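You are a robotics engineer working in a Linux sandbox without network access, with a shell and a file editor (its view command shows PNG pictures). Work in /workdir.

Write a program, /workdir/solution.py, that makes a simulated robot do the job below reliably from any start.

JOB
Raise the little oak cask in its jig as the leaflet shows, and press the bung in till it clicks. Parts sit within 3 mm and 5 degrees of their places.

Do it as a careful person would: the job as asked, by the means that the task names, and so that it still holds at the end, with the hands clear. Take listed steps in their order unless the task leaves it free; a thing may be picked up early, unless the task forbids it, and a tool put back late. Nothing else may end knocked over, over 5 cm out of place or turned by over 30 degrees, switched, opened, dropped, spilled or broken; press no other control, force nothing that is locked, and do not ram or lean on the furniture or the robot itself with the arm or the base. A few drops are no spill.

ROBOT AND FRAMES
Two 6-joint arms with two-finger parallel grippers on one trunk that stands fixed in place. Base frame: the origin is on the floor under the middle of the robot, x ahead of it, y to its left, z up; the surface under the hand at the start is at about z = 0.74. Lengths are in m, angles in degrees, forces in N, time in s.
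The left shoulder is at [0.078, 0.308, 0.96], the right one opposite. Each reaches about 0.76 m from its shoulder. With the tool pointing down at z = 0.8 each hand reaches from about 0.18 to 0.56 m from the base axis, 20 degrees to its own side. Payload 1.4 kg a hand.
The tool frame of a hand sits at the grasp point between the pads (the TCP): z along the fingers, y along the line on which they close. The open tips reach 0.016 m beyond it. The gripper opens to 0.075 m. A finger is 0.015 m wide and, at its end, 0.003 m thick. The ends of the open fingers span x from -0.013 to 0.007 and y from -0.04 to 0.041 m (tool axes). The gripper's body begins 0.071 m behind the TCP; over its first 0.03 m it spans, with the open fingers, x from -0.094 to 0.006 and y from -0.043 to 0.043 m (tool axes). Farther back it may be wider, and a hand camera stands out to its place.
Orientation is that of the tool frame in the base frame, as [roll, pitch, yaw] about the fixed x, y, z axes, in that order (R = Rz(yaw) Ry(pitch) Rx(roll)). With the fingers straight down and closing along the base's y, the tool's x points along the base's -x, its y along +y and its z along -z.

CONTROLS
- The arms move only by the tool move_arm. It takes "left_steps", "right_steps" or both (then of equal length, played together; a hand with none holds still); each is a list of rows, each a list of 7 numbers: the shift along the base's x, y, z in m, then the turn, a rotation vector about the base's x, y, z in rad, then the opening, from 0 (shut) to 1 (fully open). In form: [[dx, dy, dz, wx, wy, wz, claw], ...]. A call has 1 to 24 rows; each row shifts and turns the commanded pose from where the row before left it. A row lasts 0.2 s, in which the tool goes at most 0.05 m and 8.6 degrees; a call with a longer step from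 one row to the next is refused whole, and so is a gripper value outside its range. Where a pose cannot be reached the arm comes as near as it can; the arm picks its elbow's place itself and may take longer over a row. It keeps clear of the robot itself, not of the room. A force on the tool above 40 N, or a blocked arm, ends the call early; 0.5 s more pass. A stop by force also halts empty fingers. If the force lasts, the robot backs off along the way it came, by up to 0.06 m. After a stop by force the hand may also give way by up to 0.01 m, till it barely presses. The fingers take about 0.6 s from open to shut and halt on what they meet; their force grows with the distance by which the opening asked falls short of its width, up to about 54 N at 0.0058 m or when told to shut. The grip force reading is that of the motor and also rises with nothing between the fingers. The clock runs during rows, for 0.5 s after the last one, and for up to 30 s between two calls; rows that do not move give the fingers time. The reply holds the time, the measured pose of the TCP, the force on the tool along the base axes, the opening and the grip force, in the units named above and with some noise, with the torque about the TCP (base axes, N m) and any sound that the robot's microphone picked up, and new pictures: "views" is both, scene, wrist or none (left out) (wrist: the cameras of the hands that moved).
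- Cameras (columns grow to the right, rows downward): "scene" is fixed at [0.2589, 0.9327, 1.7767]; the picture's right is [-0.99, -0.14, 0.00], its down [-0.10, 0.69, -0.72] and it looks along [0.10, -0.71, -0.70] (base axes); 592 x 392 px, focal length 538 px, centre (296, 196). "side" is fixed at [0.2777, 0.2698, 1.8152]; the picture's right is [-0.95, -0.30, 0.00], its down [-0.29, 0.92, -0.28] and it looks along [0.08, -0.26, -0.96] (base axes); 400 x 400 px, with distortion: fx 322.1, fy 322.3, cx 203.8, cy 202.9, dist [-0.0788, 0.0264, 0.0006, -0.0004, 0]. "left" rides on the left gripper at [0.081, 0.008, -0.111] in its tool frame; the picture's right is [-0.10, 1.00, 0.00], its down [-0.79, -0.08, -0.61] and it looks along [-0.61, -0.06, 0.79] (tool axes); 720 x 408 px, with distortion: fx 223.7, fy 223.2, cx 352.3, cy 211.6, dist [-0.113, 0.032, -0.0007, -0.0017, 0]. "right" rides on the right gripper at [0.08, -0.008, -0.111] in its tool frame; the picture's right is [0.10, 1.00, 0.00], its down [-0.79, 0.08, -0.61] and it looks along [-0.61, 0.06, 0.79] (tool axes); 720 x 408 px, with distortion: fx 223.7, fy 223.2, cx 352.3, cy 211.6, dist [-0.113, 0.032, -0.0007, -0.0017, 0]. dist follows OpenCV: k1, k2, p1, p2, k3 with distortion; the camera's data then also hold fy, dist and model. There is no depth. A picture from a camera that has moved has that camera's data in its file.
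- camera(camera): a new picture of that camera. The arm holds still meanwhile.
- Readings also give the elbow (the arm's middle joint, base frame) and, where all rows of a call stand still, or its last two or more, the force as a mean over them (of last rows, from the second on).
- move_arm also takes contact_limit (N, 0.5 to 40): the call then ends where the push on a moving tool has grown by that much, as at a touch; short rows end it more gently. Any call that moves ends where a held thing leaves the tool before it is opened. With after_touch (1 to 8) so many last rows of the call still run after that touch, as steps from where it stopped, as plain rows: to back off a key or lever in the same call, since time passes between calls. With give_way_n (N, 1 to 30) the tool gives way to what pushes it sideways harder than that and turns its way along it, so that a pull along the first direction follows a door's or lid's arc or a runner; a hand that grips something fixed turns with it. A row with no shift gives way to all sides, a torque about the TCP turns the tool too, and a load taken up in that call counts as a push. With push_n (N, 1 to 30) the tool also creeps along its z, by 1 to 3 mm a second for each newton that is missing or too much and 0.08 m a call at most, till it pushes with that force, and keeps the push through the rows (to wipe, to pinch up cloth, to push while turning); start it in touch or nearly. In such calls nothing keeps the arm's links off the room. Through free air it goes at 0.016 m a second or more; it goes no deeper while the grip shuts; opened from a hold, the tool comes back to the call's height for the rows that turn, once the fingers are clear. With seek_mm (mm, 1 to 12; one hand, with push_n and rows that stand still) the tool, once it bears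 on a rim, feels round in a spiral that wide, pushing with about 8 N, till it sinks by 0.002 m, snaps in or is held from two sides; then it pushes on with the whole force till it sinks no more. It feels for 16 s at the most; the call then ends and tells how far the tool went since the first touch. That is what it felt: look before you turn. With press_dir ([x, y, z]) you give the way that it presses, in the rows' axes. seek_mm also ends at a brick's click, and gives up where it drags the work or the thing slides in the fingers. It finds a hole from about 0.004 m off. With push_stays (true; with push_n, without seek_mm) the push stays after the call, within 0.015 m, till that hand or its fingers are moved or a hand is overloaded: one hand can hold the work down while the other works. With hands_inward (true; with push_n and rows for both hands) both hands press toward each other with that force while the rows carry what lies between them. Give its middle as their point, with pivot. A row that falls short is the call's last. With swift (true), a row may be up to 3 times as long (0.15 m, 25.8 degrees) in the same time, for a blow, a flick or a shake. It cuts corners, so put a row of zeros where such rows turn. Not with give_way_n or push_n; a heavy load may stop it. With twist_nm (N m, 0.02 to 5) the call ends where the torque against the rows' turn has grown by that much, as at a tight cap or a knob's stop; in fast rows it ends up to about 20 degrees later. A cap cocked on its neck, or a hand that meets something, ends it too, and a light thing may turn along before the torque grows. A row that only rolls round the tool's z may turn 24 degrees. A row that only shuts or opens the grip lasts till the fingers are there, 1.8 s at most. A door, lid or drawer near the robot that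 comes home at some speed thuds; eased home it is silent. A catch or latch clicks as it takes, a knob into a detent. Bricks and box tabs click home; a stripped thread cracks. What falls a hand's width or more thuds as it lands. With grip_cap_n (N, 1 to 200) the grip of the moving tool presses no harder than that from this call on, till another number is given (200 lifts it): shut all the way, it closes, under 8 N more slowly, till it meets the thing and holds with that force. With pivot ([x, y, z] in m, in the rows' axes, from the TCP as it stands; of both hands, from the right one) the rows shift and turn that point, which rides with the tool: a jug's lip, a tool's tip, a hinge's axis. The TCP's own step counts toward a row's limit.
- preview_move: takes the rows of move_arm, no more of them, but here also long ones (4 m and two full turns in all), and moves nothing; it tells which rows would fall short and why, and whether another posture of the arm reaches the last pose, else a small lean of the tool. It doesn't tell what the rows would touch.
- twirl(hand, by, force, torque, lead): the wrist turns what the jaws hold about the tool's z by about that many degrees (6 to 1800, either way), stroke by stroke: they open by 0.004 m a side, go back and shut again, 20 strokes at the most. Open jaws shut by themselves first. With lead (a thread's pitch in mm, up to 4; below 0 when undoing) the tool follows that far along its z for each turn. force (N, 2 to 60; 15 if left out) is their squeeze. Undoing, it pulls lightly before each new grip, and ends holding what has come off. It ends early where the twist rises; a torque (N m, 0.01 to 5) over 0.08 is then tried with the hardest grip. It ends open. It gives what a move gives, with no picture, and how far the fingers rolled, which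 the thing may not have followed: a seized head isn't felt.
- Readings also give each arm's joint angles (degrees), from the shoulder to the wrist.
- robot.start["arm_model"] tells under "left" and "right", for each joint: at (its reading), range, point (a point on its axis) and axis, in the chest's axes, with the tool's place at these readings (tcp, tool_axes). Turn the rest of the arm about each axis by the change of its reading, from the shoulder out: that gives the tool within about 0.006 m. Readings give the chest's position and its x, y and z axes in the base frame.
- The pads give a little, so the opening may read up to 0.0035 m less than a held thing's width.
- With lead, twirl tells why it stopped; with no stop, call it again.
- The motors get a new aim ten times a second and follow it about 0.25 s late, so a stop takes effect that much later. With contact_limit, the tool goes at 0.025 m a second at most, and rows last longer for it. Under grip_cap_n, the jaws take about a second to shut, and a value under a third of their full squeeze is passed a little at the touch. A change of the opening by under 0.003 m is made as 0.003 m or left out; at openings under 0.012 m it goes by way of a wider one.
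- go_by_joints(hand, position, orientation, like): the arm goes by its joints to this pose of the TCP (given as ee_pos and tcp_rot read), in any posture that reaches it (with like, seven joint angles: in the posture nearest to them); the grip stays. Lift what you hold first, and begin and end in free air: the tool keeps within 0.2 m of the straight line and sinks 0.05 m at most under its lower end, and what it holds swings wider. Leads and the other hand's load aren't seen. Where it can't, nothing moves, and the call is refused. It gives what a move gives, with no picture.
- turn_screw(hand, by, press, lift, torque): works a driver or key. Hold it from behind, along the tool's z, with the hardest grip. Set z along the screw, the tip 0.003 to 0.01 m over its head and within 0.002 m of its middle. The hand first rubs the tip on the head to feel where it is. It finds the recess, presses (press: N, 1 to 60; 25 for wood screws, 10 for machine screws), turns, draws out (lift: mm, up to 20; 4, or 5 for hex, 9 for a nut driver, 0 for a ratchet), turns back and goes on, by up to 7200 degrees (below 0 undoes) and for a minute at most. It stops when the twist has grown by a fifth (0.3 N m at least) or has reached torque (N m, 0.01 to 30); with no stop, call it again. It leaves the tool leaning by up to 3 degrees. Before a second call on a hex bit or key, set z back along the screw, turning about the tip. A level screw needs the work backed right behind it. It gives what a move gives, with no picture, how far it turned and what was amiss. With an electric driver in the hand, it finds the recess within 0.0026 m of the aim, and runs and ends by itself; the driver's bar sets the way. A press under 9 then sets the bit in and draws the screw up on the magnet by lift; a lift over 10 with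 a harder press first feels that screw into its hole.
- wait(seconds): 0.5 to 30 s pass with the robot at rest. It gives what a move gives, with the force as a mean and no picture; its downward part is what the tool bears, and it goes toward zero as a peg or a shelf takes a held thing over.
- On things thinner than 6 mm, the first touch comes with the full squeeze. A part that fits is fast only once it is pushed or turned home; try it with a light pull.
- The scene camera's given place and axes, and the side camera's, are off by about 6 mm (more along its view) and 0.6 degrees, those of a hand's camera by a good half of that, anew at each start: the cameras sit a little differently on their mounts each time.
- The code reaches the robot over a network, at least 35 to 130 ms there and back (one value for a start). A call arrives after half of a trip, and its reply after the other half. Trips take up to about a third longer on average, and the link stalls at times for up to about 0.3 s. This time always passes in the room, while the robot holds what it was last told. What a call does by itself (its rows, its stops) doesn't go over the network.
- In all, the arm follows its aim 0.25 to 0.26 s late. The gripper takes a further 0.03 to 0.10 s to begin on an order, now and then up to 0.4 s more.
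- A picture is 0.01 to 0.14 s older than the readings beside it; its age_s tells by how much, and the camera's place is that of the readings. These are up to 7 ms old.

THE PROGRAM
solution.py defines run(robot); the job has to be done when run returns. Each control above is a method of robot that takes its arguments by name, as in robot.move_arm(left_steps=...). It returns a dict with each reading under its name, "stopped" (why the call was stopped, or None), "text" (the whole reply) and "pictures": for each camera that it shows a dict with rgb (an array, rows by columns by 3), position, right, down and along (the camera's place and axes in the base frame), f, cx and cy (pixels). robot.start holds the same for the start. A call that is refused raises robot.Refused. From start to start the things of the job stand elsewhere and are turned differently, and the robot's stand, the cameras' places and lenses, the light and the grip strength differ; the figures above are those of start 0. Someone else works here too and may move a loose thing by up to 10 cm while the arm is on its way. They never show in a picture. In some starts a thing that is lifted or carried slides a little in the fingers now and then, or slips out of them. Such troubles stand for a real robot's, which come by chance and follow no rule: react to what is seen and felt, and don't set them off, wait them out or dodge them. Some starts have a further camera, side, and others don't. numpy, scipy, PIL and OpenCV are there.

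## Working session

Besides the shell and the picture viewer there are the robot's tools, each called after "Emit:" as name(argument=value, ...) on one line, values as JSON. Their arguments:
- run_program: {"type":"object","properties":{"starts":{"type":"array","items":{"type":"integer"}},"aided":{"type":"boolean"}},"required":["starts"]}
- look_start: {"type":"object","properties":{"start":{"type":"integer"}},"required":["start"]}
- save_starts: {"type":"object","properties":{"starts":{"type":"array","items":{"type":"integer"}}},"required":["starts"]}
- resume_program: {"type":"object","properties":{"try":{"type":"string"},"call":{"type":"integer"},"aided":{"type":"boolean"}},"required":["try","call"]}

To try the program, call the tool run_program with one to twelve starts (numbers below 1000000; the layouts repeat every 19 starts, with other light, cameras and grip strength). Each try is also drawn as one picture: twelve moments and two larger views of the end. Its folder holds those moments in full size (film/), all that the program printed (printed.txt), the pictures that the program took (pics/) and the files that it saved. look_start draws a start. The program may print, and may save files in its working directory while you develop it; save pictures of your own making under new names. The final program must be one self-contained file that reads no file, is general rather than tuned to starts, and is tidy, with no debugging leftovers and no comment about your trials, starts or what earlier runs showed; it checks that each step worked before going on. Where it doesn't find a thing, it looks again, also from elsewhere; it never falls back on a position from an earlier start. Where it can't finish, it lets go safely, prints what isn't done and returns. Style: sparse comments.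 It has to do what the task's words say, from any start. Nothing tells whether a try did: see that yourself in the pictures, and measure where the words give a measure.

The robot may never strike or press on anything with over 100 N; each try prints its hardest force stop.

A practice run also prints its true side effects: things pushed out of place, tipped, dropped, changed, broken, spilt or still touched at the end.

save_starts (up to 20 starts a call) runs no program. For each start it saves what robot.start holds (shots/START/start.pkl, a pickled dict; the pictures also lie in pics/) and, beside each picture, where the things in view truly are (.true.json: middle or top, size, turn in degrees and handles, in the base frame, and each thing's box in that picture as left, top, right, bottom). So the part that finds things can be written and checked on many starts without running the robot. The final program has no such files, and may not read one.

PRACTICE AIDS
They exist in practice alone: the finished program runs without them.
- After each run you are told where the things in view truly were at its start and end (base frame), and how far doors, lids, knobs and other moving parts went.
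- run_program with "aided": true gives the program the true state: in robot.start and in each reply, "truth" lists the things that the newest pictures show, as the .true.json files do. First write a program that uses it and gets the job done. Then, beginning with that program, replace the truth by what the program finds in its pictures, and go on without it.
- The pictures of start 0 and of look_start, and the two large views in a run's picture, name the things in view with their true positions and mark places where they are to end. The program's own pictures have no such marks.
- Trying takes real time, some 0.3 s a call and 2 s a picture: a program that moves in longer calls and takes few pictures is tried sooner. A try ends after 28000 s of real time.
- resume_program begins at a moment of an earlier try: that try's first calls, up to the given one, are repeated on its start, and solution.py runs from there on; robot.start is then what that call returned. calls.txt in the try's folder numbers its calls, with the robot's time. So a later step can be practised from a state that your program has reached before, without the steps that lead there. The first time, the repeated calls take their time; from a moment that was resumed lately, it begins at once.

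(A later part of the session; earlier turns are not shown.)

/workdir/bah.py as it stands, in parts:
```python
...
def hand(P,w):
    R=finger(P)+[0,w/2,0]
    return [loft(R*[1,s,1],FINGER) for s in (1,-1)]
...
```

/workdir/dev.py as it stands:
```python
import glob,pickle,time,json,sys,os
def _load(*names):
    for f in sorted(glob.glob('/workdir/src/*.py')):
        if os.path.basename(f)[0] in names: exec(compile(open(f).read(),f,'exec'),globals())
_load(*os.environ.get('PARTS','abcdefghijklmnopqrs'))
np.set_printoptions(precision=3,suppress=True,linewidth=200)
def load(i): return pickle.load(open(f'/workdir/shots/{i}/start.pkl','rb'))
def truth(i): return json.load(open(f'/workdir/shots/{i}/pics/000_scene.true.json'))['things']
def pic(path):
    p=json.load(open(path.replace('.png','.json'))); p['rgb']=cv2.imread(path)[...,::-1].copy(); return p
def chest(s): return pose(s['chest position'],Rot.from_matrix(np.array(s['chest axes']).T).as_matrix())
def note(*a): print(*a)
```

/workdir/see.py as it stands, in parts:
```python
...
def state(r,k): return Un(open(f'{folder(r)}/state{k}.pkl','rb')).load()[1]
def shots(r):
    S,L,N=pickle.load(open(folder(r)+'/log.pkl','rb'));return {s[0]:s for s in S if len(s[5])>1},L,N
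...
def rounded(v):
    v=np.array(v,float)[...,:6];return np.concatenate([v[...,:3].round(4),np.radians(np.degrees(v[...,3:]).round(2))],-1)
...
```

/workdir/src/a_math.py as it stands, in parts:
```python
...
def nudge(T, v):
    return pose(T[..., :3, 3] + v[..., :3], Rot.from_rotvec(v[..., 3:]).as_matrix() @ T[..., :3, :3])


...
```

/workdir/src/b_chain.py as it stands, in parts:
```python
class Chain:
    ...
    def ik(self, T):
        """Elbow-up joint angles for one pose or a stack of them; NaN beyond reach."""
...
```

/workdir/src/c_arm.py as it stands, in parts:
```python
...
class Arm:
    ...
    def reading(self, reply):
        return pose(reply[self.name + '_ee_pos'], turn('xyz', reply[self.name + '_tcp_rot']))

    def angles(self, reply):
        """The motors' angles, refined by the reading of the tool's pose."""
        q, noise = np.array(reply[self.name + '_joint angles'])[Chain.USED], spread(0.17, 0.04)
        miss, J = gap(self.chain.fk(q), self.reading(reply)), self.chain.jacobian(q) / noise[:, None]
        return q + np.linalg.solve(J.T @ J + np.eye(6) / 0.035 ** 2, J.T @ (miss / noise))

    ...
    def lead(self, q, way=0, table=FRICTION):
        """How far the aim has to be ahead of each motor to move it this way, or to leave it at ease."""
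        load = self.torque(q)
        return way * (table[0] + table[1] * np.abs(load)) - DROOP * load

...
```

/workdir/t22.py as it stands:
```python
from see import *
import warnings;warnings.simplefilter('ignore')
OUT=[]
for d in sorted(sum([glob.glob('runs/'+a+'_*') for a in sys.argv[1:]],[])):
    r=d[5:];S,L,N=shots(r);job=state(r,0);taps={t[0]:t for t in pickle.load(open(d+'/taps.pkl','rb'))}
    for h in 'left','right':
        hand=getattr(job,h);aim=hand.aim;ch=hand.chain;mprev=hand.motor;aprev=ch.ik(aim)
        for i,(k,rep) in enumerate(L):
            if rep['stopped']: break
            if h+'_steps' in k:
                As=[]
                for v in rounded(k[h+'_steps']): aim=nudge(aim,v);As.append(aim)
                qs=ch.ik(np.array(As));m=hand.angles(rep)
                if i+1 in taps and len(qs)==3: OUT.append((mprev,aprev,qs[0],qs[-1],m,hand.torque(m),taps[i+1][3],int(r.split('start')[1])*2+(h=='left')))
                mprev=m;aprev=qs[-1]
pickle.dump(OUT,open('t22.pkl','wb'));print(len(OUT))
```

```bash
cd /workdir; export OMP_NUM_THREADS=1; awk '/STEP 16 /{f=1} f' runs/028_start18/notes.txt | cut -c1-200 | head -75; python3 - <<'E'
from dev import *
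for i in range(19):
    print(i,[(t['name'],t['centre'][:2]) for t in truth(i) if t['name'] in('bung',)])
E
```

```text
592 STEP 16 ('chest hoop',) 161
592 plan 0.007309 right large hoop [ 401.9 -257.7] lean 30 [  0.   0. 110.]
602 grip large hoop [ 0.3  0.  -0.4  0.  -0.   0. ] 0.0008
604 held large hoop 0.9117 384 0.0008 [ 58.3   3.8  25.  108.4 112.  -29.5]
605 way [0.] [  0.   0. 120.] [  0.   0. 120.] [  0.   0. 120.] [61.  57.7 53.9]
608 held large hoop 0.9634 393 0.0008 [ 58.3   3.6  25.  108.1 111.8 -30.2]
610 leans before [1.6 2.1 2.  2.1 0.4 0.1 0.2 0.8 1. ] [0.2 1. ] 52.71 55.05 [1.  0.9 1.  0.9 0.8 0.9 1.  0.9 1. ]
623 stair (0, 5, 0) [-0.3  0.8 -2.   1.1 -0.   0.1] 0.9338
640 stair (0, -5, 0) [ 0.9  1.6 -2.   1.7 -0.5 -0.7] 0.9186
640 leans around [1.7 2.3 2.2 1.7 0.3 0.1 0.3 0.9 1.2] [0.5 1. ] 52.67 55.04 [1.  0.9 0.9 0.9 1.  0.9 0.9 1.  1. ]
643 stair (0.8, -6, 0) [-0.1 -0.  -0.3  1.5 -0.4 -0.4] 0.9274
643 leans last [1.6 2.2 2.1 1.6 0.3 0.2 0.5 0.9 1.1] [0.5 0.9] 52.68 54.98 [1.  0.9 1.  1.  0.9 0.9 0.9 1.  1. ]
647 let go large hoop 0.934 172 [ 0.9  0.3  0.   0.   0.  -0.3]
647 STEP 17 ('chest hoop',) 175
647 STEP 18 ('top hoop',) 175
647 plan 0.006637 right small hoop [ 402.1 -411. ] lean 30 [ 0.  0. 80.]
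657 grip small hoop [ 0.1 -0.  -0.3  0.   0.3  0. ] 0.0006
659 held small hoop 0.7992 330 0.0006 [ 53.4   3.6  28.2 108.  113.4 -31.9]
660 way [0.] [  0.   0. 130.] [  0.   0. 130.] [  0.   0. 130.] [65.8 62.7 59.2]
663 held small hoop 0.9673 258 0.0006 [ 53.7   3.2  27.6 107.2 114.3 -32.7]
665 leans before [ 1.   1.6  1.8  2.   0.9 -1.9  0.   0.1  0.3] [-0.1  1.1] 52.3 54.65 [0.9 1.  1.  0.8 0.9 0.9 0.9 0.9 0.9]
677 stair (-1.5, 9, 3) [-0.3  0.2  0.2 -0.8  0.1 -1.1] 0.9596
684 regained stave 0.587 0.7944 [-0.   0.1  0.  -0.   0.2 -0.2]
692 stair (-1.5, 2.5, 3) [-1.1 -1.2  2.1  0.   0.5  0.8] 0.9527
703 stair (1.5, 2, 3) [-1.   0.7  0.   0.6 -1.1  0. ] 0.9592
720 stair (0.8, -4, 1.5) [-0.2  1.  -0.1  1.6  0.1 -0.1] 0.9332
728 stair (0.3, -7, 0.5) [-0.1 -0.4  1.2  0.9 -0.8 -0. ] 0.9469
728 leans last [ 1.4  1.9  2.   1.7  2.5 -0.3 -1.2 -1.  -0. ] [-0.7  1.8] 52.92 55.17 [0.9 1.  0.9 0.7 1.  0.8 0.8 1.  1. ]
732 let go small hoop 0.8616 257 [ 1.3 -0.5 -0.  -0.   0.  -0.4]
732 STEP 19 ('top hoop',) 193
732 STEP 20 ('head',) 193
732 plan 0.01522 right head [ 372.  -113.4] lean 30 [  0.   0. -60.]
741 grip head [ 0.5 -0.  -0.   0.   0.4 -0. ] 0.0389
743 held head 0.857 288 0.0389 [  -0.1   -2.9   34.9 -110.   110.2   30.3]
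744 way [0.] [  0.   0. -60.] [  0.   0. -60.] [  0.   0. -60.] [60.6 56.9 52.6]
746 held head 0.9275 282 0.0389 [  -0.1   -2.9   35.  -109.4  110.6   30.2]
756 stair 13 [-0.   0.4 -0.1 -0.2 -0.1 -0.1] 0.9264
763 stair 4 [-0.1 -0.2  0.5 -0.9 -0.1 -0.1] 0.871
767 let go head 0.96 283 [-0.3  0.3  0.1  0.   0.  -0.3]
767 STEP 21 ('head',) 204
767 STEP 22 ('bung',) 204
767 plan 0.5334 right bung [ 546.8 -465.3] lean 28 [  -0.   -0. -110.]
781 grip bung [-0.5 -0.  -0.1  0.  -0.6  0. ] 0.0263
783 held bung 1 44 0.0263 [  -0.1   -4.4   33.2 -112.4  112.1   26.5]
784 way [0.4] [0. 0. 0.] [0. 0. 0.] [0. 0. 0.] [46.7 41.8 35.7]
787 held bung 0.9736 43 0.0269 [   0.    -4.    33.  -112.4  112.2   26.7]
796 stair 22 [ 0.1  1.8 -0.3  0.5 -0.3 -0. ] 1
813 stair 16 [ 1.4  7.  14.1  2.4 -0.9 -0.5] 1
814 press 2 [-5.3, -2.6, -2.7] [535.1 -44.8 953.2] [28.4 50.6 38.  62.4 91.4 -0.1] 
815 press 4 [-7.0, -3.5, 0.5] [533.6 -44.7 945.3] [28.5 52.4 36.2 64.  91.3 -0.1] 
816 press 6 [-7.1, -3.6, 5.3] [533.8 -43.6 943.4] [28.6 54.4 32.8 66.2 91.3 -0.1] 
817 press 8 [-6.5, -3.1, 6.9] [534.2 -43.9 939.6] [28.5 55.7 31.  67.3 91.2 -0.2] 
819 bung [ 0.4  1.9  5.1 -3.  -0.8 -0.5] 0.9761 0.9621 [0.2 0.7 0.2]
821 press 6 [-1.7, -1.1, 4.9] [535.3 -43.2 938.4] [28.4 63.7 15.2 76.3 91.3 -0.2] 
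822 press 8 [-2.4, -1.5, 14.1] [536.3 -42.5 936.6] [28.5 63.1 16.6 75.2 91.2 -0.2] 
823 press 10 [-2.0, -1.4, 14.9] [537.2 -41.8 938.1] [28.6 64.8 13.3 76.8 91.2 -0.2] 
824 press 12 [-2.9, -2.6, 19.2] [535.9 -42.7 933.4] [28.8 64.9 14.  76.7 91.2 -0.2] snap
827 setback a pose was out of reach
829 dropped bung [524.5 -49.3 884.7] [ 546.1 -466.1  740.2]
832 regained bung 0.3195 1 [-1.6 -0.8 -3.9 -1.6  1.6  0. ]
832 examined bung 1 44 [-0.3 -2.   2.1] 2.311
832 plan 1.778 right bung [532.3 -44.9] lean 30 [0. 0. 0.]
846 setback a pose was out of reach
846 plan 2.133 right bung [532.6 -45.3] lean 32 [  0.   0. 180.]
861 setback the fingers do not get to their place
861 plan 2.104 right bung [532.7 -45. ] lean 32 [0. 0. 0.]
878 setback the fingers do not get to their place
878 plan 2.134 right bung [532.5 -44.8] lean 32 [0. 0. 0.]
893 setback the fingers do not get to their place
893 plan 2.196 right bung [532.7 -44.6] lean 32 [0. 0. 0.]
908 setback the fingers do not get to their place
908 plan 2.14 right bung [532.8 -44.6] lean 32 [0. 0. 0.]
923 setback the fingers do not get to their place
923 plan 2.091 right bung [533.3 -44.4] lean 32 [0. 0. 0.]
928 setback stopped in row 3 (right hand): the force on the tool passed its limit at 40 N (the readings are from after the stop); the commanded pose is now the measured one
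0 [('bung', [0.482, -0.475])]
1 [('bung', [0.509, -0.461])]
2 [('bung', [0.487, -0.412])]
3 [('bung', [0.591, -0.471])]
4 [('bung', [0.631, -0.431])]
5 [('bung', [0.481, -0.413])]
6 [('bung', [0.507, -0.443])]
7 [('bung', [0.523, -0.454])]
8 [('bung', [0.521, -0.479])]
9 [('bung', [0.49, -0.464])]
10 [('bung', [0.521, -0.416])]
11 [('bung', [0.563, -0.369])]
12 [('bung', [0.595, -0.442])]
13 [('bung', [0.541, -0.464])]
14 [('bung', [0.516, -0.446])]
15 [('bung', [0.534, -0.457])]
16 [('bung', [0.502, -0.473])]
17 [('bung', [0.554, -0.337])]
18 [('bung', [0.551, -0.473])]
```

```bash
cd /workdir; export OMP_NUM_THREADS=1; awk '/STEP 1 /{f=1} f' runs/028_start7/notes.txt | cut -c1-200 | head -150
```

```text
14 STEP 1 ('foot hoop',) 24
14 plan 0.021 right small hoop [418.1 175.2] lean 30 [  0.   0. 160.]
29 grip small hoop [ 0.5  0.  -0.6 -0.   0.6  0. ] 0.0014
31 held small hoop 0.9322 307 0.0014 [ 53.2   3.8  21.8 111.  108.5 -29.3]
32 way [0.] [  0.   0. 160.] [  0.   0. 160.] [  0.   0. 160.] [85.2 83.  79.7]
35 held small hoop 0.9381 318 0.0014 [ 53.5   3.9  22.1 111.3 108.2 -29.5]
39 stair 48 [-0.1 -0.8 -0.9 -0.5 -0.3  0.2] 0.9644
44 stair 17 [ 0.4 -0.4  1.5  0.   0.1  0.3] 0.9206
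48 stair 3 [ 0.2 -0.   0.6  0.1  0.3  0.4] 0.9
52 let go small hoop 0.9478 292 [ 0.4  0.6  0.  -0.1  0.  -0.2]
52 STEP 2 ('foot hoop',) 35
52 STEP 3 ('bottom',) 35
52 plan 0.06993 right bottom [437.8  57.3] lean 35 [0. 0. 0.]
67 grip bottom [ 0.3 -0.   0.1 -0.   0.3  0. ] 0.063
69 held bottom 0.9706 241 0.063 [ -3.9  -0.1  40.5  -0.2 144.7  -0.5]
70 way [0.] [0. 0. 0.] [0. 0. 0.] [0. 0. 0.] [81.6 80.5 79.2]
72 held bottom 0.9609 235 0.063 [ -3.7  -0.   40.5  -0.1 144.2  -0.1]
74 stair 14 [ 0.8  0.1  0.5 -0.   0.3 -0.2] 0.9759
83 stair 3 [ 0.1 -0.2  0.4  0.2  0.5 -1.1] 0.9672
87 let go bottom 0.9537 239 [-0.8 -0.2 -0.  -0.   0.  -0.2]
87 STEP 4 ('bottom',) 43
87 STEP 5 ('waist hoop',) 43
87 plan 0.0427 left large hoop [396.9 320.9] lean 35 [  -0.   -0. -100.]
97 grip large hoop [ 1.3 -0.   0.6  0.   0.1 -0. ] 0.0006
99 held large hoop 0.9529 418 0.0006 [  58.5   -2.4   22.8 -104.5  110.7   35.8]
100 way [0.] [  -0.   -0. -160.] [  -0.   -0. -160.] [  -0.   -0. -160.] [66.7 65.1 63.1]
103 held large hoop 0.9458 395 0.0006 [  58.6   -2.2   23.1 -102.8  108.9   38.6]
115 stair 15 [ 1.   0.1  0.4 -0.4 -0.1 -0.8] 0.9413
128 stair 3 [ 0.4  0.1 -0.6 -1.   0.1 -0.9] 0.9408
132 let go large hoop 0.9691 390 [ 0.4  0.   0.1  0.   0.  -0.4]
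132 STEP 6 ('waist hoop',) 55
132 STEP 7 (20,) 55
132 plan 4.209 left stave [512.7 313.2] lean 44 [0.  1.8 0. ]
149 grip stave [-1.6  0.  -0.8 -0.   0.2  0. ] 0.009
151 held stave 0.9651 71 0.0087 [ -0.6   3.8 141.6 101.3 100.6 -41.4]
152 way [0.6] [-2.  -1.5 -0. ] [-3.2 -1.5 -0. ] [-10.   -4.   -0.3] [39.3 40.  61.5]
155 held stave 0.9675 138 0.0087 [ -0.7   3.7 141.6 101.1 100.3 -40.7]
177 stair 21 [-0.3 -0.5  1.1 -0.8  0.8  0.1] 0.9574
182 stair 13 [ 0.8  1.   0.1 -0.3  0.5 -0.8] 0.9384
189 stair 6 [-0.5  0.4  1.  -0.2  0.9 -1. ] 0.9389
189 floor [-0.3 -0.1] [-0.6  0.3 -0. ] [-0.7  0.1 -4. ]
193 let go stave 0.9049 108 [ 0.3 -0.3 -0.   0.4  1.4 -1.1]
193 STEP 8 (60,) 72
193 plan 2.653 right stave [512.1  89.4] lean 53 [ 0.  -1.5  0. ]
206 grip stave [ 1.3 -0.   0.3 -0.  -0.1  0. ] 0.0087
208 held stave 0.9556 109 0.0087 [ -0.9   2.3 143.4  97.2  94.3 -47.3]
209 way [0.3] [-0.9 -1.5 -0. ] [-0.8 -1.5  3.6] [ 0.4 -4.  11. ] [46.5 51.1 61.8]
212 held stave 0.9876 184 0.0087 [ -0.8   2.3 143.3  97.7  94.1 -47. ]
234 stair 21 [-0.7 -0.3 -0.1  0.3  1.8  1.9] 0.9289
242 stair 13 [-0.8 -0.6  1.2  0.5  1.4 -0.6] 0.9399
245 stair 6 [ 0.1  0.3  1.8  0.6  1.2 -0.5] 0.9737
245 floor [ 0.2 -0.3] [-0.   0.6 -0. ] [-0.8 -0.1 -4. ]
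249 let go stave 0.9566 105 [-0.1  0.2 -0.  -0.7 -0.1  0.1]
249 STEP 9 (340,) 80
249 plan 1.974 right stave [ 509.8 -362.3] lean 41 [0.  1.5 0. ]
258 grip stave [ 1.  -0.   0.5 -0.   0.  -0. ] 0.0084
260 held stave 0.8693 71 0.0084 [  -0.8   -3.1  144.7 -104.4  102.5   38.3]
261 way [0.1] [0.4 0.  0. ] [ 0.3 -0.  -3.7] [  0.   0. -11.] [49.8 50.9 49.2]
264 held stave 0.941 109 0.0084 [  -0.8   -3.   145.  -104.7  101.5   37.2]
274 stair 21 [-0.3 -0.5 -0.1  0.3 -0.8 -0.1] 0.8628
279 stair 13 [ 0.5 -0.6 -0.9  0.1 -0.5  0.2] 0.8461
288 stair 6 [-0.2  0.9  1.1  0.   0.4 -0.7] 0.9455
288 floor [-0.2  0.1] [-0.2 -0.1 -0. ] [-0.7 -0.  -4. ]
292 let go stave 0.9567 103 [-0.1  0.2  0.  -0.1  0.1 -0.4]
292 STEP 10 (300,) 92
292 plan 1.619 right stave [ 510.8 -306.4] lean 32 [ 0.  -1.2  0. ]
302 grip stave [ 1.2  0.   1.3 -0.  -0.  -0. ] 0.0084
304 held stave 0.8427 73 0.0084 [  -0.6   -3.   146.  -109.6  108.3   30.9]
305 way [0.] [0.4 0.  0. ] [ 0.3 -0.  -3.7] [  0.   0. -11.] [67.1 64.7 56.6]
308 held stave 0.9365 114 0.0084 [  -0.7   -2.9  146.1 -109.8  107.1   30.9]
315 stair 21 [ 0.1 -0.5 -0.   0.3 -0.6 -0.9] 0.8928
318 stair 13 [ 0.   0.5  0.8 -0.  -0.5 -1.1] 0.9069
325 stair 6 [ 0.   0.6  1.4 -0.2 -0.7 -0.7] 0.8882
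325 floor [-0.   0.3] [0. 0. 0.] [-0.9  0.  -4. ]
329 let go stave 0.9642 90 [ 0.9  0.1  0.  -0.3  1.2 -0.3]
329 STEP 11 (260,) 101
329 plan 1.461 left stave [513.1 201.4] lean 50 [0.  1.5 0. ]
336 regained stave 0.6333 0.8565 [ 0.2  0.  -0.1 -0.3 -0.   0.3]
343 grip stave [ 0.5  0.   0.3 -0.  -1.  -0. ] 0.0087
345 held stave 0.7621 67 0.0087 [ -0.9  -3.2 142.8 -97.2  98.7  42.9]
346 way [0.] [0.4 0.  0. ] [ 0.3 -0.  -3.7] [  0.   0. -11.] [55.  55.7 53.2]
349 held stave 0.9699 188 0.0087 [ -1.1  -3.6 143.4 -98.6  97.   43. ]
365 stair 21 [ 0.1  0.5  0.3  0.6 -0.  -0.7] 0.9701
369 stair 13 [ 0.  -0.7 -1.1 -0.   0.1 -0.4] 0.9688
375 stair 6 [ 0.1  0.2  1.3  0.1 -0.1 -0.3] 0.958
375 floor [0.3 0.5] [-0.  0.  0.] [-1.4 -0.  -4. ]
379 let go stave 0.9933 117 [-0.   0.1 -0.   0.3  0.1 -0.2]
379 STEP 12 (100,) 112
379 plan 1.024 right stave [ 511.  -194.8] lean 35 [ 0.  -1.5  0. ]
393 grip stave [-0.2 -0.  -0.9  0.  -0.   0. ] 0.0087
395 held stave 0.8977 90 0.0087 [ -0.9   2.6 143.6 108.8 105.3 -34. ]
396 way [0.] [-0.4  0.   0. ] [-0.3 -0.   3.7] [ 0.  0. 11.] [64.7 63.5 57.9]
399 held stave 0.9243 99 0.0087 [ -0.8   2.6 143.3 109.6 105.4 -33.3]
419 stair 21 [-0.8 -0.2 -1.3 -0.2 -0.4  0.3] 0.9663
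423 regained bottom 0.5085 0.9725 [ 0.6 -2.   0.4 -6.  -1.1  1.6]
423 stair 13 [ 1.4 -0.8  0.2  0.2 -0.4  0.1] 0.9549
432 stair 6 [ 0.9  0.9  0.6  0.6 -0.4 -0.9] 0.8941
432 floor [-0.8 -0.5] [0.4 0.4 0. ] [ 0.3 -2.4 -3.6]
436 let go stave 0.9457 100 [ 0.3  0.1 -0.  -0.2  0.1  1. ]
436 STEP 13 (220,) 123
436 plan 0.9606 left stave [512.7 257.2] lean 35 [ 0.  -1.2  0. ]
446 grip stave [ 0.2 -0.   0.2  0.  -0.2 -0. ] 0.0084
448 held stave 0.939 120 0.0084 [  -0.8   -3.   144.6 -106.8  107.4   32.4]
449 way [0.1] [0.4 0.  0. ] [ 1.4 -0.  -3.7] [  7.   -0.7 -11. ] [45.3 45.4 57.7]
452 held stave 0.9459 149 0.0084 [  -1.    -3.1  145.2 -107.7  106.5   32.3]
462 regained bottom 0.5718 0.9019 [ 0.4  1.4 -0.9  3.3  0.4  1. ]
470 stair 21 [-0.3 -0.6 -0.1  0.6  0.6 -0.7] 0.9286
474 stair 13 [ 0.1  0.3  1.9  0.5  0.4 -0.3] 0.9499
478 stair 6 [-0.   0.7  0.2  0.4  0.1 -0.3] 0.9386
478 floor [-0.2  0.7] [ 0.  -0.1 -0. ] [ 0.9  0.1 -4.6]
482 let go stave 0.9692 103 [-0.2 -0.8 -0.   1.3 -0.  -0.8]
482 STEP 14 (140,) 135
482 plan 0.421 right stave [ 510.9 -250.9] lean 29 [0.  1.5 0. ]
492 grip stave [ 0.9 -0.   0.4 -0.  -0.   0. ] 0.0084
494 held stave 0.916 129 0.0084 [ -0.6   2.6 145.6 113.  109.6 -28.9]
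495 way [0.] [-0.4  0.   0. ] [-0.3 -0.   3.7] [ 0.  0. 11.] [67.5 63.6 51.9]
497 held stave 0.899 124 0.0084 [ -0.4   2.2 145.9 114.1 108.4 -26.6]
499 regained small hoop 0.5775 0.7904 [-0.3 -1.3 -0.6  0.1  2.  -0. ]
507 stair 21 [-0.3  0.  -0.8  0.7 -0.7  0.7] 0.9293
516 stair 13 [-0.6 -1.   4.1  0.8 -0.3  0.6] 0.9088
517 regained bottom 0.6435 0.9055 [-0.7 -0.3 -0.4 -0.6 -1.7 -0.2]
520 stair 6 [ 0.5  0.4 -0.3  1.8 -0.8  1.3] 0.9359
520 floor [-0.1 -0.7] [-0.7 -0.7 -0.4] [-0.1 -1.1 -4.8]
524 let go stave 0.9787 92 [-0.1 -0.1  0.   0.1  1.1  0.1]
524 STEP 15 (180,) 143
524 plan 0.2657 left stave [512.5 145.1] lean 44 [ 0.  -1.5  0. ]
535 grip stave [ 0.5 -0.  -0.8 -0.   0.3 -0. ] 0.0087
537 held stave 0.9508 107 0.0087 [  -0.8   -3.   142.9 -102.9  100.    41.2]
538 way [0.1] [0.  0.3 0. ] [0.  1.3 0. ] [0. 3. 0.] [53.2 52.8 49.9]
540 held stave 0.8799 91 0.0087 [  -0.8   -3.   142.9 -102.8  100.6   40.4]
543 regained stave 0.2054 0.8597 [ 0.6  0.4 -0.4 -4.1  7.  -2.4]
543 regained stave 0.4718 0.6694 [-0.2 -0.4 -0.2 -0.   0.5  0.4]
545 regained stave 0.2526 0.8977 [  9.8  -9.9 -10.5   2.5   5.3  -3.4]
547 regained stave 0.05645 0.9774 [-0.1  0.1  0.1 -1.3  1.6 -0.3]
549 stair 21 [ 7.2  9.4 28.2  2.1 -0.9 -0.4] 0.8388
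551 regained stave 0.2729 0.8322 [  8.9 -12.3 -13.6   3.    6.4  -4.3]
551 regained stave 0.1483 0.9675 [-0.3 -0.3  0.2 -1.1  1.  -0.3]
551 regained stave 0.3985 0.8133 [ 0.1  0.2  0.4 -0.2 -0.1 -0. ]
553 regained stave 0.08631 1 [ 1.4  0.9  0.  -4.8  4.8 -0. ]
553 stair 13 [ 7.5  8.2 20.5  1.1  0.  -0.9] 0.8266
555 regained stave 0.3911 0.8707 [  5.3  -5.  -13.1   1.6   4.9  -1.8]
555 regained stave 0.04984 0.9062 [ 0.1  0.5  0.5 -1.5  1.3 -0.2]
555 regained stave 0.6186 0.8758 [-0.1 -0.2  0.2 -0.4  0.2 -0.5]
557 regained stave 0.3573 0.8566 [  3.7 -10.  -12.9   4.8   3.2  -2.3]
557 stair 6 [ 5.5 13.  27.8  1.5 -3.  -5.2] 0.8566
557 floor [0.3 0.9] [-0.3 -0.3 -0.2] [ 0.1 -0.7 -4.3]
557 setback the stave does not go into the groove
558 way [0.1] [0.  0.3 0. ] [0.  1.3 0. ] [0. 3. 0.] [97.7 97.9 97.1]
560 regained stave 0.1758 0.8637 [ 6.  20.4 -1.2 -5.6  3.7  7. ]
560 held stave 0.8637 133 0.0092 [  0.2  -0.1 143.3 -86.6  87.9  67.3]
```

```bash
cd /workdir; export OMP_NUM_THREADS=1; python3 t22.py 028 && python3 t24.py 2>/dev/null; python3 - <<'E'
from see import *
np.set_printoptions(precision=2,suppress=True,linewidth=220)
for r,a,b in ('028_start18',787,814),:
    T=pickle.load(open(f'runs/{r}/taps.pkl','rb'))
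    for t in T:
        if a<=t[0]<=b: print(t[0],t[2],t[3],t[4])
    print()
E
```

```text
2092
share moved 0.1477832512315271 rms 0.36624065934397365
J2 -1 J4 -1 73 moved 0.32 mean 0.05 rms 0.51 fit [-4.09  0.02] rest 0.49
J2 -1 J4 0 219 moved 0.21 mean 0.03 rms 0.48 fit [-1.3   0.02] rest 0.47
J2 -1 J4 1 40 moved 0.28 mean -0.08 rms 0.56 fit [-1.8  -0.09] rest 0.56
J2 0 J4 -1 191 moved 0.08 mean 0.03 rms 0.17 fit [0.26 0.03] rest 0.17
J2 0 J4 0 546 moved 0.03 mean -0.02 rms 0.12 fit [ 0.46 -0.02] rest 0.12
J2 0 J4 1 77 moved 0.18 mean -0.12 rms 0.44 fit [-1.51 -0.14] rest 0.42
J2 1 J4 -1 269 moved 0.18 mean 0.00 rms 0.35 fit [-0.06  0.  ] rest 0.35
J2 1 J4 0 507 moved 0.18 mean -0.04 rms 0.39 fit [ 0.31 -0.04] rest 0.39
J2 1 J4 1 108 moved 0.34 mean -0.24 rms 0.71 fit [ 1.8  -0.22] rest 0.67
0 42 106 [-2.28 -0.27 -0.02 -0.1  -0.04 -0.02 -0.09] 0.9847030768294226 0.8897798090853638
42 52 381 [ 0.74 -0.34 -0.    0.01 -0.02  0.04 -0.03] 0.49768505658243195 0.46133827962223745
52 62 821 [ 0.28 -0.18 -0.01 -0.    0.01 -0.01 -0.01] 0.27593150361802227 0.2640203648855456
62 200 722 [-0.22 -0.05 -0.01 -0.01  0.    0.   -0.01] 0.12295401858505987 0.11856642640428808
3 0 21 [1.31 0.01 0.04] 0.12 0.12
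3 1 16 [ 0.01  0.   -0.01] 0.02 0.02
7 0 110 [ 2.36 -0.   -0.05] 0.34 0.33
7 1 381 [-3.45 -0.01  0.01] 0.25 0.24
8 0 122 [ 1.32 -0.01 -0.05] 0.42 0.42
8 1 108 [-7.02 -0.03 -0.21] 0.66 0.63
10 0 53 [ 1.08 -0.    0.04] 0.1 0.1
10 1 88 [ 0.67 -0.    0.05] 0.22 0.22
11 0 127 [ 3.75 -0.01 -0.01] 0.29 0.28
11 1 108 [-0.13 -0.    0.02] 0.09 0.09
12 0 52 [-0.35  0.   -0.03] 0.11 0.11
12 1 76 [-3.43 -0.01 -0.04] 0.33 0.32
13 0 54 [ 1.29 -0.04 -0.04] 0.25 0.24
13 1 106 [-0.82 -0.02 -0.03] 0.59 0.59
14 0 168 [ 2.46 -0.01  0.04] 0.34 0.33
14 1 115 [ 0.47 -0.   -0.02] 0.2 0.2
18 0 175 [ 2.62 -0.01 -0.1 ] 0.57 0.56
18 1 150 [ 0.51 -0.01  0.09] 0.32 0.32
J 1 -1 55 gain 0.19 stiction -0.69 + -0.00*load (load 0.0) rest 0.14 err now 0.04 0.18
J 1 1 75 gain 0.62 stiction 0.18 + -0.00*load (load 0.0) rest 0.12 err now 0.10 0.13
J 2 -1 358 gain 0.56 stiction 1.77 + 0.08*load (load 10.1) rest 0.40 err now 0.19 0.39
J 2 1 909 gain 0.21 stiction 7.97 + -0.62*load (load 10.1) rest 0.40 err now -0.02 0.41
J 3 -1 31 gain 0.72 stiction 11.28 + -1.69*load (load 5.5) rest 1.07 err now 0.04 1.14
J 3 1 31 gain 0.72 stiction -11.62 + 2.47*load (load 5.4) rest 0.51 err now 0.16 0.52
J 4 -1 564 gain 0.32 stiction 1.37 + -0.22*load (load 0.7) rest 0.39 err now 0.04 0.35
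J 4 1 245 gain 0.07 stiction -9.94 + 7.95*load (load 0.7) rest 0.42 err now 0.15 0.46
J 5 -1 485 gain 0.36 stiction 1.20 + 0.84*load (load 0.1) rest 0.18 err now 0.04 0.17
J 5 1 739 gain 0.00 stiction -137.66 + 500.18*load (load 0.1) rest 0.25 err now -0.15 0.35
J 6 -1 860 gain 0.28 stiction 1.00 + -175.83*load (load 0.0) rest 0.30 err now -0.05 0.24
J 6 1 629 gain 0.57 stiction 1.00 + 34.11*load (load 0.0) rest 0.16 err now 0.08 0.15
789 [28.47 50.05 37.4  64.72 91.5   0.63] [ 0.    0.    0.   -0.73 -0.2   0.  ] [ 0.   -0.03 -0.49 -0.68 -0.38  0.03]
790 [28.47 50.02 36.92 64.04 91.12  0.67] [ 0.    0.3   0.    0.24  0.17 -0.07] [ 0.    0.1  -0.12  0.62  0.26 -0.01]
791 [28.47 50.12 36.8  64.67 91.37  0.66] [ 0.    0.27  0.   -0.29 -0.06  0.  ] [-0.01 -0.01  0.09 -0.72  0.    0.04]
792 [28.46 50.1  36.89 63.95 91.37  0.7 ] [ 0.    0.23  0.    0.34 -0.06  0.  ] [-0.05  0.   -0.79  0.63 -0.1  -0.02]
793 [28.41 50.1  36.1  64.58 91.28  0.68] [ 0.    0.62  0.    0.25 -0.1  -0.06] [ 0.    2.5  -2.58  1.71 -0.16 -0.13]
794 [28.41 52.6  33.52 66.3  91.12  0.55] [ 0.   -0.48  0.    0.21  0.    0.  ] [ 0.06 -0.29 -3.18  1.4   0.    0.01]
798 [28.35 49.08 39.61 62.04 91.12  0.29] [0.   0.56 0.   0.3  0.   0.22] [0.03 0.12 0.19 0.15 0.06 0.06]
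799 [28.38 49.2  39.79 62.19 91.17  0.35] [0.   0.36 0.   0.   0.   0.17] [-0.02  0.01  0.89 -0.36 -0.04  0.09]
800 [28.36 49.22 40.68 61.83 91.13  0.44] [ 0.    0.    0.   -0.29 -0.08  0.  ] [ 0.04 -0.02  0.6  -1.11 -0.14  0.02]
801 [28.4  49.2  41.28 60.72 90.99  0.45] [ 0.   -0.36  0.    0.39  0.   -0.4 ] [ 0.07 -0.73 -0.07  0.35  0.   -0.52]
802 [28.47 48.47 41.21 61.07 90.99 -0.07] [0.   0.43 0.   0.   0.29 0.22] [ 0.01  0.37  0.46 -0.03  0.37  0.19]
803 [28.49 48.84 41.67 61.05 91.36  0.12] [ 0.   -0.18  0.   -0.21  0.    0.24] [ 0.   -0.99 -0.28 -0.73  0.04  0.3 ]
804 [28.49 47.85 41.4  60.32 91.4   0.42] [0.   0.8  0.   0.67 0.   0.  ] [ 0.04  2.17 -1.2   1.22 -0.02 -0.02]
806 [28.54 50.01 40.19 61.54 91.38  0.41] [ 0.   -0.69  0.    0.3   0.    0.  ] [-0.02 -0.63 -0.56  0.45  0.02  0.03]
807 [28.52 49.37 39.63 61.99 91.4   0.44] [ 0.    0.22  0.    0.26 -0.12 -0.21] [-0.04  0.73 -0.43  0.49 -0.1  -0.25]
808 [28.48 50.11 39.21 62.48 91.3   0.19] [ 0.   -0.24  0.    0.   -0.14  0.  ] [ 0.   -1.55  2.57 -1.34 -0.1   0.  ]
809 [28.48 48.56 41.78 61.13 91.2   0.19] [ 0.   0.   0.  -0.4  0.   0. ] [-0.01  0.01  1.32 -1.69  0.   -0.01]
810 [28.47 48.57 43.1  59.44 91.2   0.18] [ 0.   -0.66  0.    0.32 -0.08  0.  ] [ 0.06 -1.27  0.13  0.03 -0.07  0.04]
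811 [28.53 47.3  43.23 59.47 91.13  0.23] [ 0.    0.52  0.    0.22  0.19 -0.09] [ 0.04  1.39 -1.03  0.93  0.17 -0.04]
812 [28.57 48.69 42.21 60.39 91.3   0.19] [ 0.   -0.29  0.    0.    0.   -0.29] [ 0.01  0.   -3.18  0.81  0.02 -0.22]
```

```bash
cd /workdir; export OMP_NUM_THREADS=1; cat > t26.py <<'E'
from see import *
import warnings;warnings.simplefilter('ignore')
np.set_printoptions(precision=2,suppress=True,linewidth=220)
r=sys.argv[1];a,b=int(sys.argv[2]),int(sys.argv[3]);h=sys.argv[4]
S,L,N=shots(r);job=state(r,0);hand=getattr(job,h);aim=hand.aim;ch=hand.chain;mprev=hand.motor
for i,(k,rep) in enumerate(L):
    if h+'_steps' in k:
        As=[]
        for v in rounded(k[h+'_steps']): aim=nudge(aim,v);As.append(aim)
        qs=ch.ik(np.array(As));m=hand.angles(rep);dr=hand.lead(m)
        if a<=i+1<=b: print(i+1,len(qs),'%.1f'%rep['time_s'],'q',m[1:4],'first',(qs[0]-mprev-dr)[1:4],'last',(qs[-1]-mprev-dr)[1:4],'moved',(m-mprev)[1:4],'left',(qs[-1]-m-dr)[1:4],'F',np.array(rep[h+'_ft_force']),'T',np.array(rep[h+'_wrist_torque']))
        mprev=m
    if rep['stopped']: aim=hand.reading(rep)
E
python3 t26.py 028_start18 785 828 right
```

```text
785 13 1336.5 q [45.84 49.13 57.41] first [ 1.7  -0.79  0.6 ] last [  3.41 -33.15  33.9 ] moved [  1.95 -32.26  31.9 ] left [ 1.46 -0.9   2.  ] F [-7.2 -1.7 -1.8] T [-0.06 -0.07 -0.06]
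786 13 1339.7 q [50.11 37.41 64.7 ] first [ 1.62 -3.81  4.98] last [  5.82 -12.47   7.16] moved [  4.27 -11.72   7.29] left [ 1.55 -0.74 -0.13] F [ 0.5  0.1 -0.1] T [-0.04  0.05 -0.05]
787 1 1340.5 q [50.12 37.41 64.7 ] first [ 1.55 -0.74 -0.13] last [ 1.55 -0.74 -0.13] moved [ 0.01  0.   -0.  ] left [ 1.54 -0.74 -0.13] F [-0.5  0.1 -0.3] T [-0.05  0.03 -0.1 ]
788 1 1342.0 q [50.13 37.41 64.69] first [ 1.54 -0.74 -0.13] last [ 1.54 -0.74 -0.13] moved [ 0.01  0.   -0.01] left [ 1.53 -0.75 -0.12] F [0.  0.3 0.6] T [-0.04  0.02 -0.05]
789 3 1343.8 q [50.09 36.91 64.01] first [ 0.02 -0.04 -3.26] last [ 0.01 -0.01 -0.74] moved [-0.03 -0.51 -0.68] left [ 0.04  0.5  -0.06] F [-0.2  0.7  0.3] T [-0.01  0.    0.02]
790 3 1345.0 q [50.19 36.79 64.7 ] first [3.1  0.05 1.78] last [0.28 0.03 0.28] moved [ 0.1  -0.12  0.68] left [ 0.18  0.15 -0.41] F [3.7 2.1 2. ] T [-0.02  0.05 -0.02]
791 3 1346.2 q [50.18 36.9  63.92] first [ 3.18  0.04 -2.56] last [ 0.3  -0.06 -0.32] moved [-0.01  0.11 -0.78] left [ 0.32 -0.18  0.46] F [-0.6  0.1 -1. ] T [ 0.03 -0.03  0.02]
792 3 1347.4 q [50.07 36.09 64.61] first [ 3.28 -0.01  2.  ] last [0.22 0.03 0.38] moved [-0.11 -0.81  0.69] left [ 0.33  0.84 -0.32] F [-4.8 -2.5 -3. ] T [ 0.   -0.05 -0.02]
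793 3 1348.6 q [52.68 33.51 66.33] first [ 4.17 -0.05  1.72] last [0.7  0.06 0.21] moved [ 2.61 -2.58  1.71] left [-1.9   2.64 -1.5 ] F [6.9 2.4 2. ] T [-0.02  0.06  0.02]
794 3 1349.8 q [52.23 30.33 67.73] first [-4.04  0.02  1.59] last [-0.61 -0.04  0.23] moved [-0.44 -3.18  1.4 ] left [-0.17  3.13 -1.17] F [-4.9 -3.2 -1.7] T [ 0.02 -0.03 -0.01]
795 7 1351.9 q [49.02 39.6  62.08] first [-1.54  1.02 -0.83] last [-4.78 10.25 -6.04] moved [-3.21  9.26 -5.64] left [-1.57  0.99 -0.4 ] F [6.4 3.1 2.7] T [-0.03  0.04 -0.01]
796 1 1352.7 q [49.01 39.61 62.01] first [-1.57  0.99 -0.4 ] last [-1.57  0.99 -0.4 ] moved [-0.01  0.02 -0.07] left [-1.55  0.97 -0.33] F [7.  4.5 2. ] T [-0.04  0.04 -0.05]
797 1 1354.3 q [49.01 39.62 62.01] first [-1.55  0.97 -0.33] last [-1.55  0.97 -0.33] moved [-0.  0.  0.] left [-1.55  0.97 -0.33] F [6.5 3.3 1.8] T [-0.02  0.1   0.01]
798 3 1356.4 q [49.28 39.8  62.22] first [ 3.97 -0.03  1.91] last [ 0.73 -0.03  0.36] moved [0.27 0.19 0.21] left [ 0.46 -0.22  0.15] F [4.3 2.7 2. ] T [0.02 0.01 0.  ]
799 3 1357.6 q [49.29 40.69 61.8 ] first [ 3.62 -0.03  0.01] last [ 0.35  0.01 -0.01] moved [ 0.01  0.89 -0.42] left [ 0.34 -0.87  0.42] F [4.7 3.1 1.2] T [0.   0.02 0.  ]
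800 3 1358.7 q [49.27 41.29 60.69] first [ 0.01 -0.02 -2.26] last [-0.03  0.06 -0.33] moved [-0.02  0.6  -1.11] left [-0.   -0.54  0.77] F [4.4 3.7 1.1] T [ 0.01  0.04 -0.03]
801 3 1359.9 q [48.39 41.2  61.1 ] first [-3.88 -0.02  2.2 ] last [-0.51  0.    0.45] moved [-0.88 -0.09  0.41] left [0.37 0.09 0.04] F [-3.8 -1.  -2.4] T [ 0.02 -0.01  0.03]
802 3 1361.1 q [48.91 41.68 61.08] first [ 4.04 -0.02  0.01] last [ 0.6  -0.05  0.03] moved [ 0.52  0.48 -0.03] left [ 0.08 -0.53  0.05] F [5.  2.  1.6] T [ 0.    0.03 -0.03]
803 3 1362.3 q [47.77 41.39 60.29] first [-3.5   0.04 -2.08] last [-0.33 -0.   -0.26] moved [-1.14 -0.3  -0.79] left [0.8  0.29 0.52] F [-6.6 -3.5 -2.2] T [ 0.07 -0.03  0.02]
804 3 1363.5 q [50.09 40.19 61.57] first [4.57 0.02 2.77] last [ 0.98 -0.05  0.76] moved [ 2.32 -1.2   1.28] left [-1.34  1.15 -0.53] F [-1.  -0.3 -0.8] T [0.01 0.02 0.02]
805 1 1364.3 q [50.08 40.18 61.57] first [-1.34  1.15 -0.53] last [-1.34  1.15 -0.53] moved [-0.01 -0.01 -0.  ] left [-1.33  1.16 -0.53] F [-1.8 -1.6 -0.9] T [-0.01 -0.03  0.01]
806 3 1366.5 q [49.3  39.62 62.02] first [-4.04 -0.03  1.81] last [-0.82 -0.05  0.32] moved [-0.78 -0.56  0.45] left [-0.03  0.51 -0.13] F [-3.7 -2.  -3.2] T [ 0.02 -0.02  0.02]
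807 3 1367.9 q [50.18 39.2  62.51] first [ 3.61 -0.03  1.73] last [ 0.37 -0.01  0.27] moved [ 0.88 -0.43  0.49] left [-0.51  0.41 -0.22] F [ 0.  -0.1 -1.5] T [0.01 0.   0.01]
808 3 1369.1 q [48.48 41.79 61.1 ] first [-3.43 -0.02  0.  ] last [-0.41  0.04 -0.03] moved [-1.7   2.59 -1.4 ] left [ 1.29 -2.55  1.38] F [3.8 2.3 2.5] T [-0.03  0.03 -0.04]
809 3 1370.3 q [48.5  43.11 59.41] first [-0.    0.01 -2.21] last [ 0.01 -0.01 -0.41] moved [ 0.01  1.32 -1.69] left [-0.01 -1.33  1.28] F [ 3.2  1.5 -0.1] T [ 0.01 -0.02  0.02]
810 3 1371.6 q [47.23 43.24 59.44] first [-3.65  0.01  1.98] last [-0.67  0.03  0.37] moved [-1.27  0.13  0.03] left [ 0.6  -0.1   0.34] F [2.6 1.2 0.6] T [-0.05  0.02 -0.01]
811 3 1372.7 q [48.77 42.2  60.42] first [ 3.86 -0.03  1.95] last [ 0.68 -0.    0.27] moved [ 1.54 -1.05  0.99] left [-0.86  1.04 -0.71] F [-2.5 -1.6 -1.4] T [ 0.02 -0.01  0.  ]
812 3 1374.0 q [48.67 39.01 61.23] first [-3.21  0.01  0.  ] last [-0.43 -0.01  0.  ] moved [-0.09 -3.18  0.81] left [-0.34  3.18 -0.81] F [-4.3 -3.2 -1.7] T [ 0.01 -0.02 -0.03]
813 1 1374.8 q [48.68 39.01 61.42] first [-0.34  3.18 -0.81] last [-0.34  3.18 -0.81] moved [ 0.01 -0.01  0.19] left [-0.35  3.18 -1.  ] F [-5.3 -3.6 -2.7] T [ 0.03 -0.04  0.02]
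814 3 1376.8 q [50.63 38.03 62.42] first [2.33 0.43 0.88] last [2.33 0.43 0.88] moved [ 1.96 -0.98  0.99] left [ 0.37  1.41 -0.12] F [-5.3 -2.6 -2.7] T [ 0.03 -0.03  0.03]
815 3 1378.0 q [52.41 36.22 64.01] first [3.07 0.89 1.55] last [3.07 0.89 1.55] moved [ 1.77 -1.81  1.59] left [ 1.3   2.71 -0.04] F [-7.  -3.5  0.5] T [-0.01 -0.05 -0.02]
816 3 1379.2 q [54.39 32.8  66.21] first [3.81 1.34 2.08] last [3.81 1.34 2.08] moved [ 1.98 -3.42  2.2 ] left [ 1.83  4.76 -0.12] F [-7.1 -3.6  5.3] T [ 0.03 -0.02  0.  ]
817 3 1380.3 q [55.73 31.02 67.32] first [4.58 1.72 2.65] last [4.58 1.72 2.65] moved [ 1.34 -1.77  1.11] left [3.24 3.5  1.54] F [-6.5 -3.1  6.9] T [ 0.02 -0.03 -0.02]
818 4 1381.7 q [57.79 26.1  70.11] first [1.3  2.26 0.58] last [-0.    0.01 -0.02] moved [ 2.06 -4.92  2.79] left [-2.07  4.94 -2.81] F [0.2 0.  0.9] T [-0.03  0.04  0.  ]
819 1 1382.5 q [57.79 26.1  70.11] first [-2.07  4.94 -2.81] last [-2.07  4.94 -2.81] moved [0. 0. 0.] left [-2.07  4.94 -2.81] F [ 0.7  1.5 -0.2] T [-0.04  0.05  0.  ]
820 2 1384.1 q [58.46 23.59 71.52] first [-2.07  4.93 -2.8 ] last [-2.07  4.93 -2.8 ] moved [ 0.67 -2.51  1.41] left [-2.74  7.45 -4.22] F [-2.6 -1.6 -0.8] T [ 0.   -0.01  0.01]
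821 3 1385.3 q [63.7 15.2 76.3] first [3.9  1.14 1.95] last [3.9  1.14 1.95] moved [ 5.24 -8.39  4.78] left [-1.33  9.53 -2.83] F [-1.7 -1.1  4.9] T [-0.01  0.01 -0.01]
822 4 1386.7 q [63.1  16.6  75.21] first [ 1.19  9.11 -0.61] last [4.58 7.2  2.22] moved [-0.6   1.41 -1.09] left [5.18 5.79 3.31] F [-2.4 -1.5 14.1] T [-0.02  0.01  0.03]
823 3 1387.9 q [64.76 13.27 76.78] first [5.4  5.65 2.89] last [5.4  5.65 2.89] moved [ 1.67 -3.33  1.57] left [3.73 8.98 1.32] F [-2.  -1.4 14.9] T [0.   0.03 0.  ]
824 3 1389.1 q [64.9 14.  76.7] first [6.12 9.04 3.53] last [6.12 9.04 3.53] moved [ 0.13  0.72 -0.08] left [5.99 8.32 3.61] F [-2.9 -2.6 19.2] T [ 0.16 -0.15  0.01]
825 4 1390.5 q [62.28 18.68 74.38] first [2.28 9.6  1.25] last [ 0.01  8.34 -0.  ] moved [-2.62  4.68 -2.32] left [2.62 3.66 2.32] F [-2.3 -1.5  6.2] T [ 0.07 -0.1  -0.01]
826 1 1391.3 q [61.81 19.41 73.91] first [0.09 3.48 0.09] last [0.09 3.48 0.09] moved [-0.47  0.73 -0.47] left [0.56 2.75 0.56] F [0.2 0.3 4.3] T [0.03 0.   0.05]
827 2 1393.1 q [61.78 19.2  74.01] first [0.56 2.75 0.56] last [0.56 2.75 0.56] moved [-0.03 -0.22  0.1 ] left [0.58 2.97 0.47] F [-0.4 -1.3 -0.3] T [ 0.02 -0.01 -0.01]
828 1 1393.9 q [55.01 38.9  66.6 ] first [0.61 5.   0.72] last [0.61 5.   0.72] moved [-6.78 19.71 -7.41] left [  7.38 -14.71   8.13] F [4.1 1.5 2.6] T [0.   0.03 0.03]
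```

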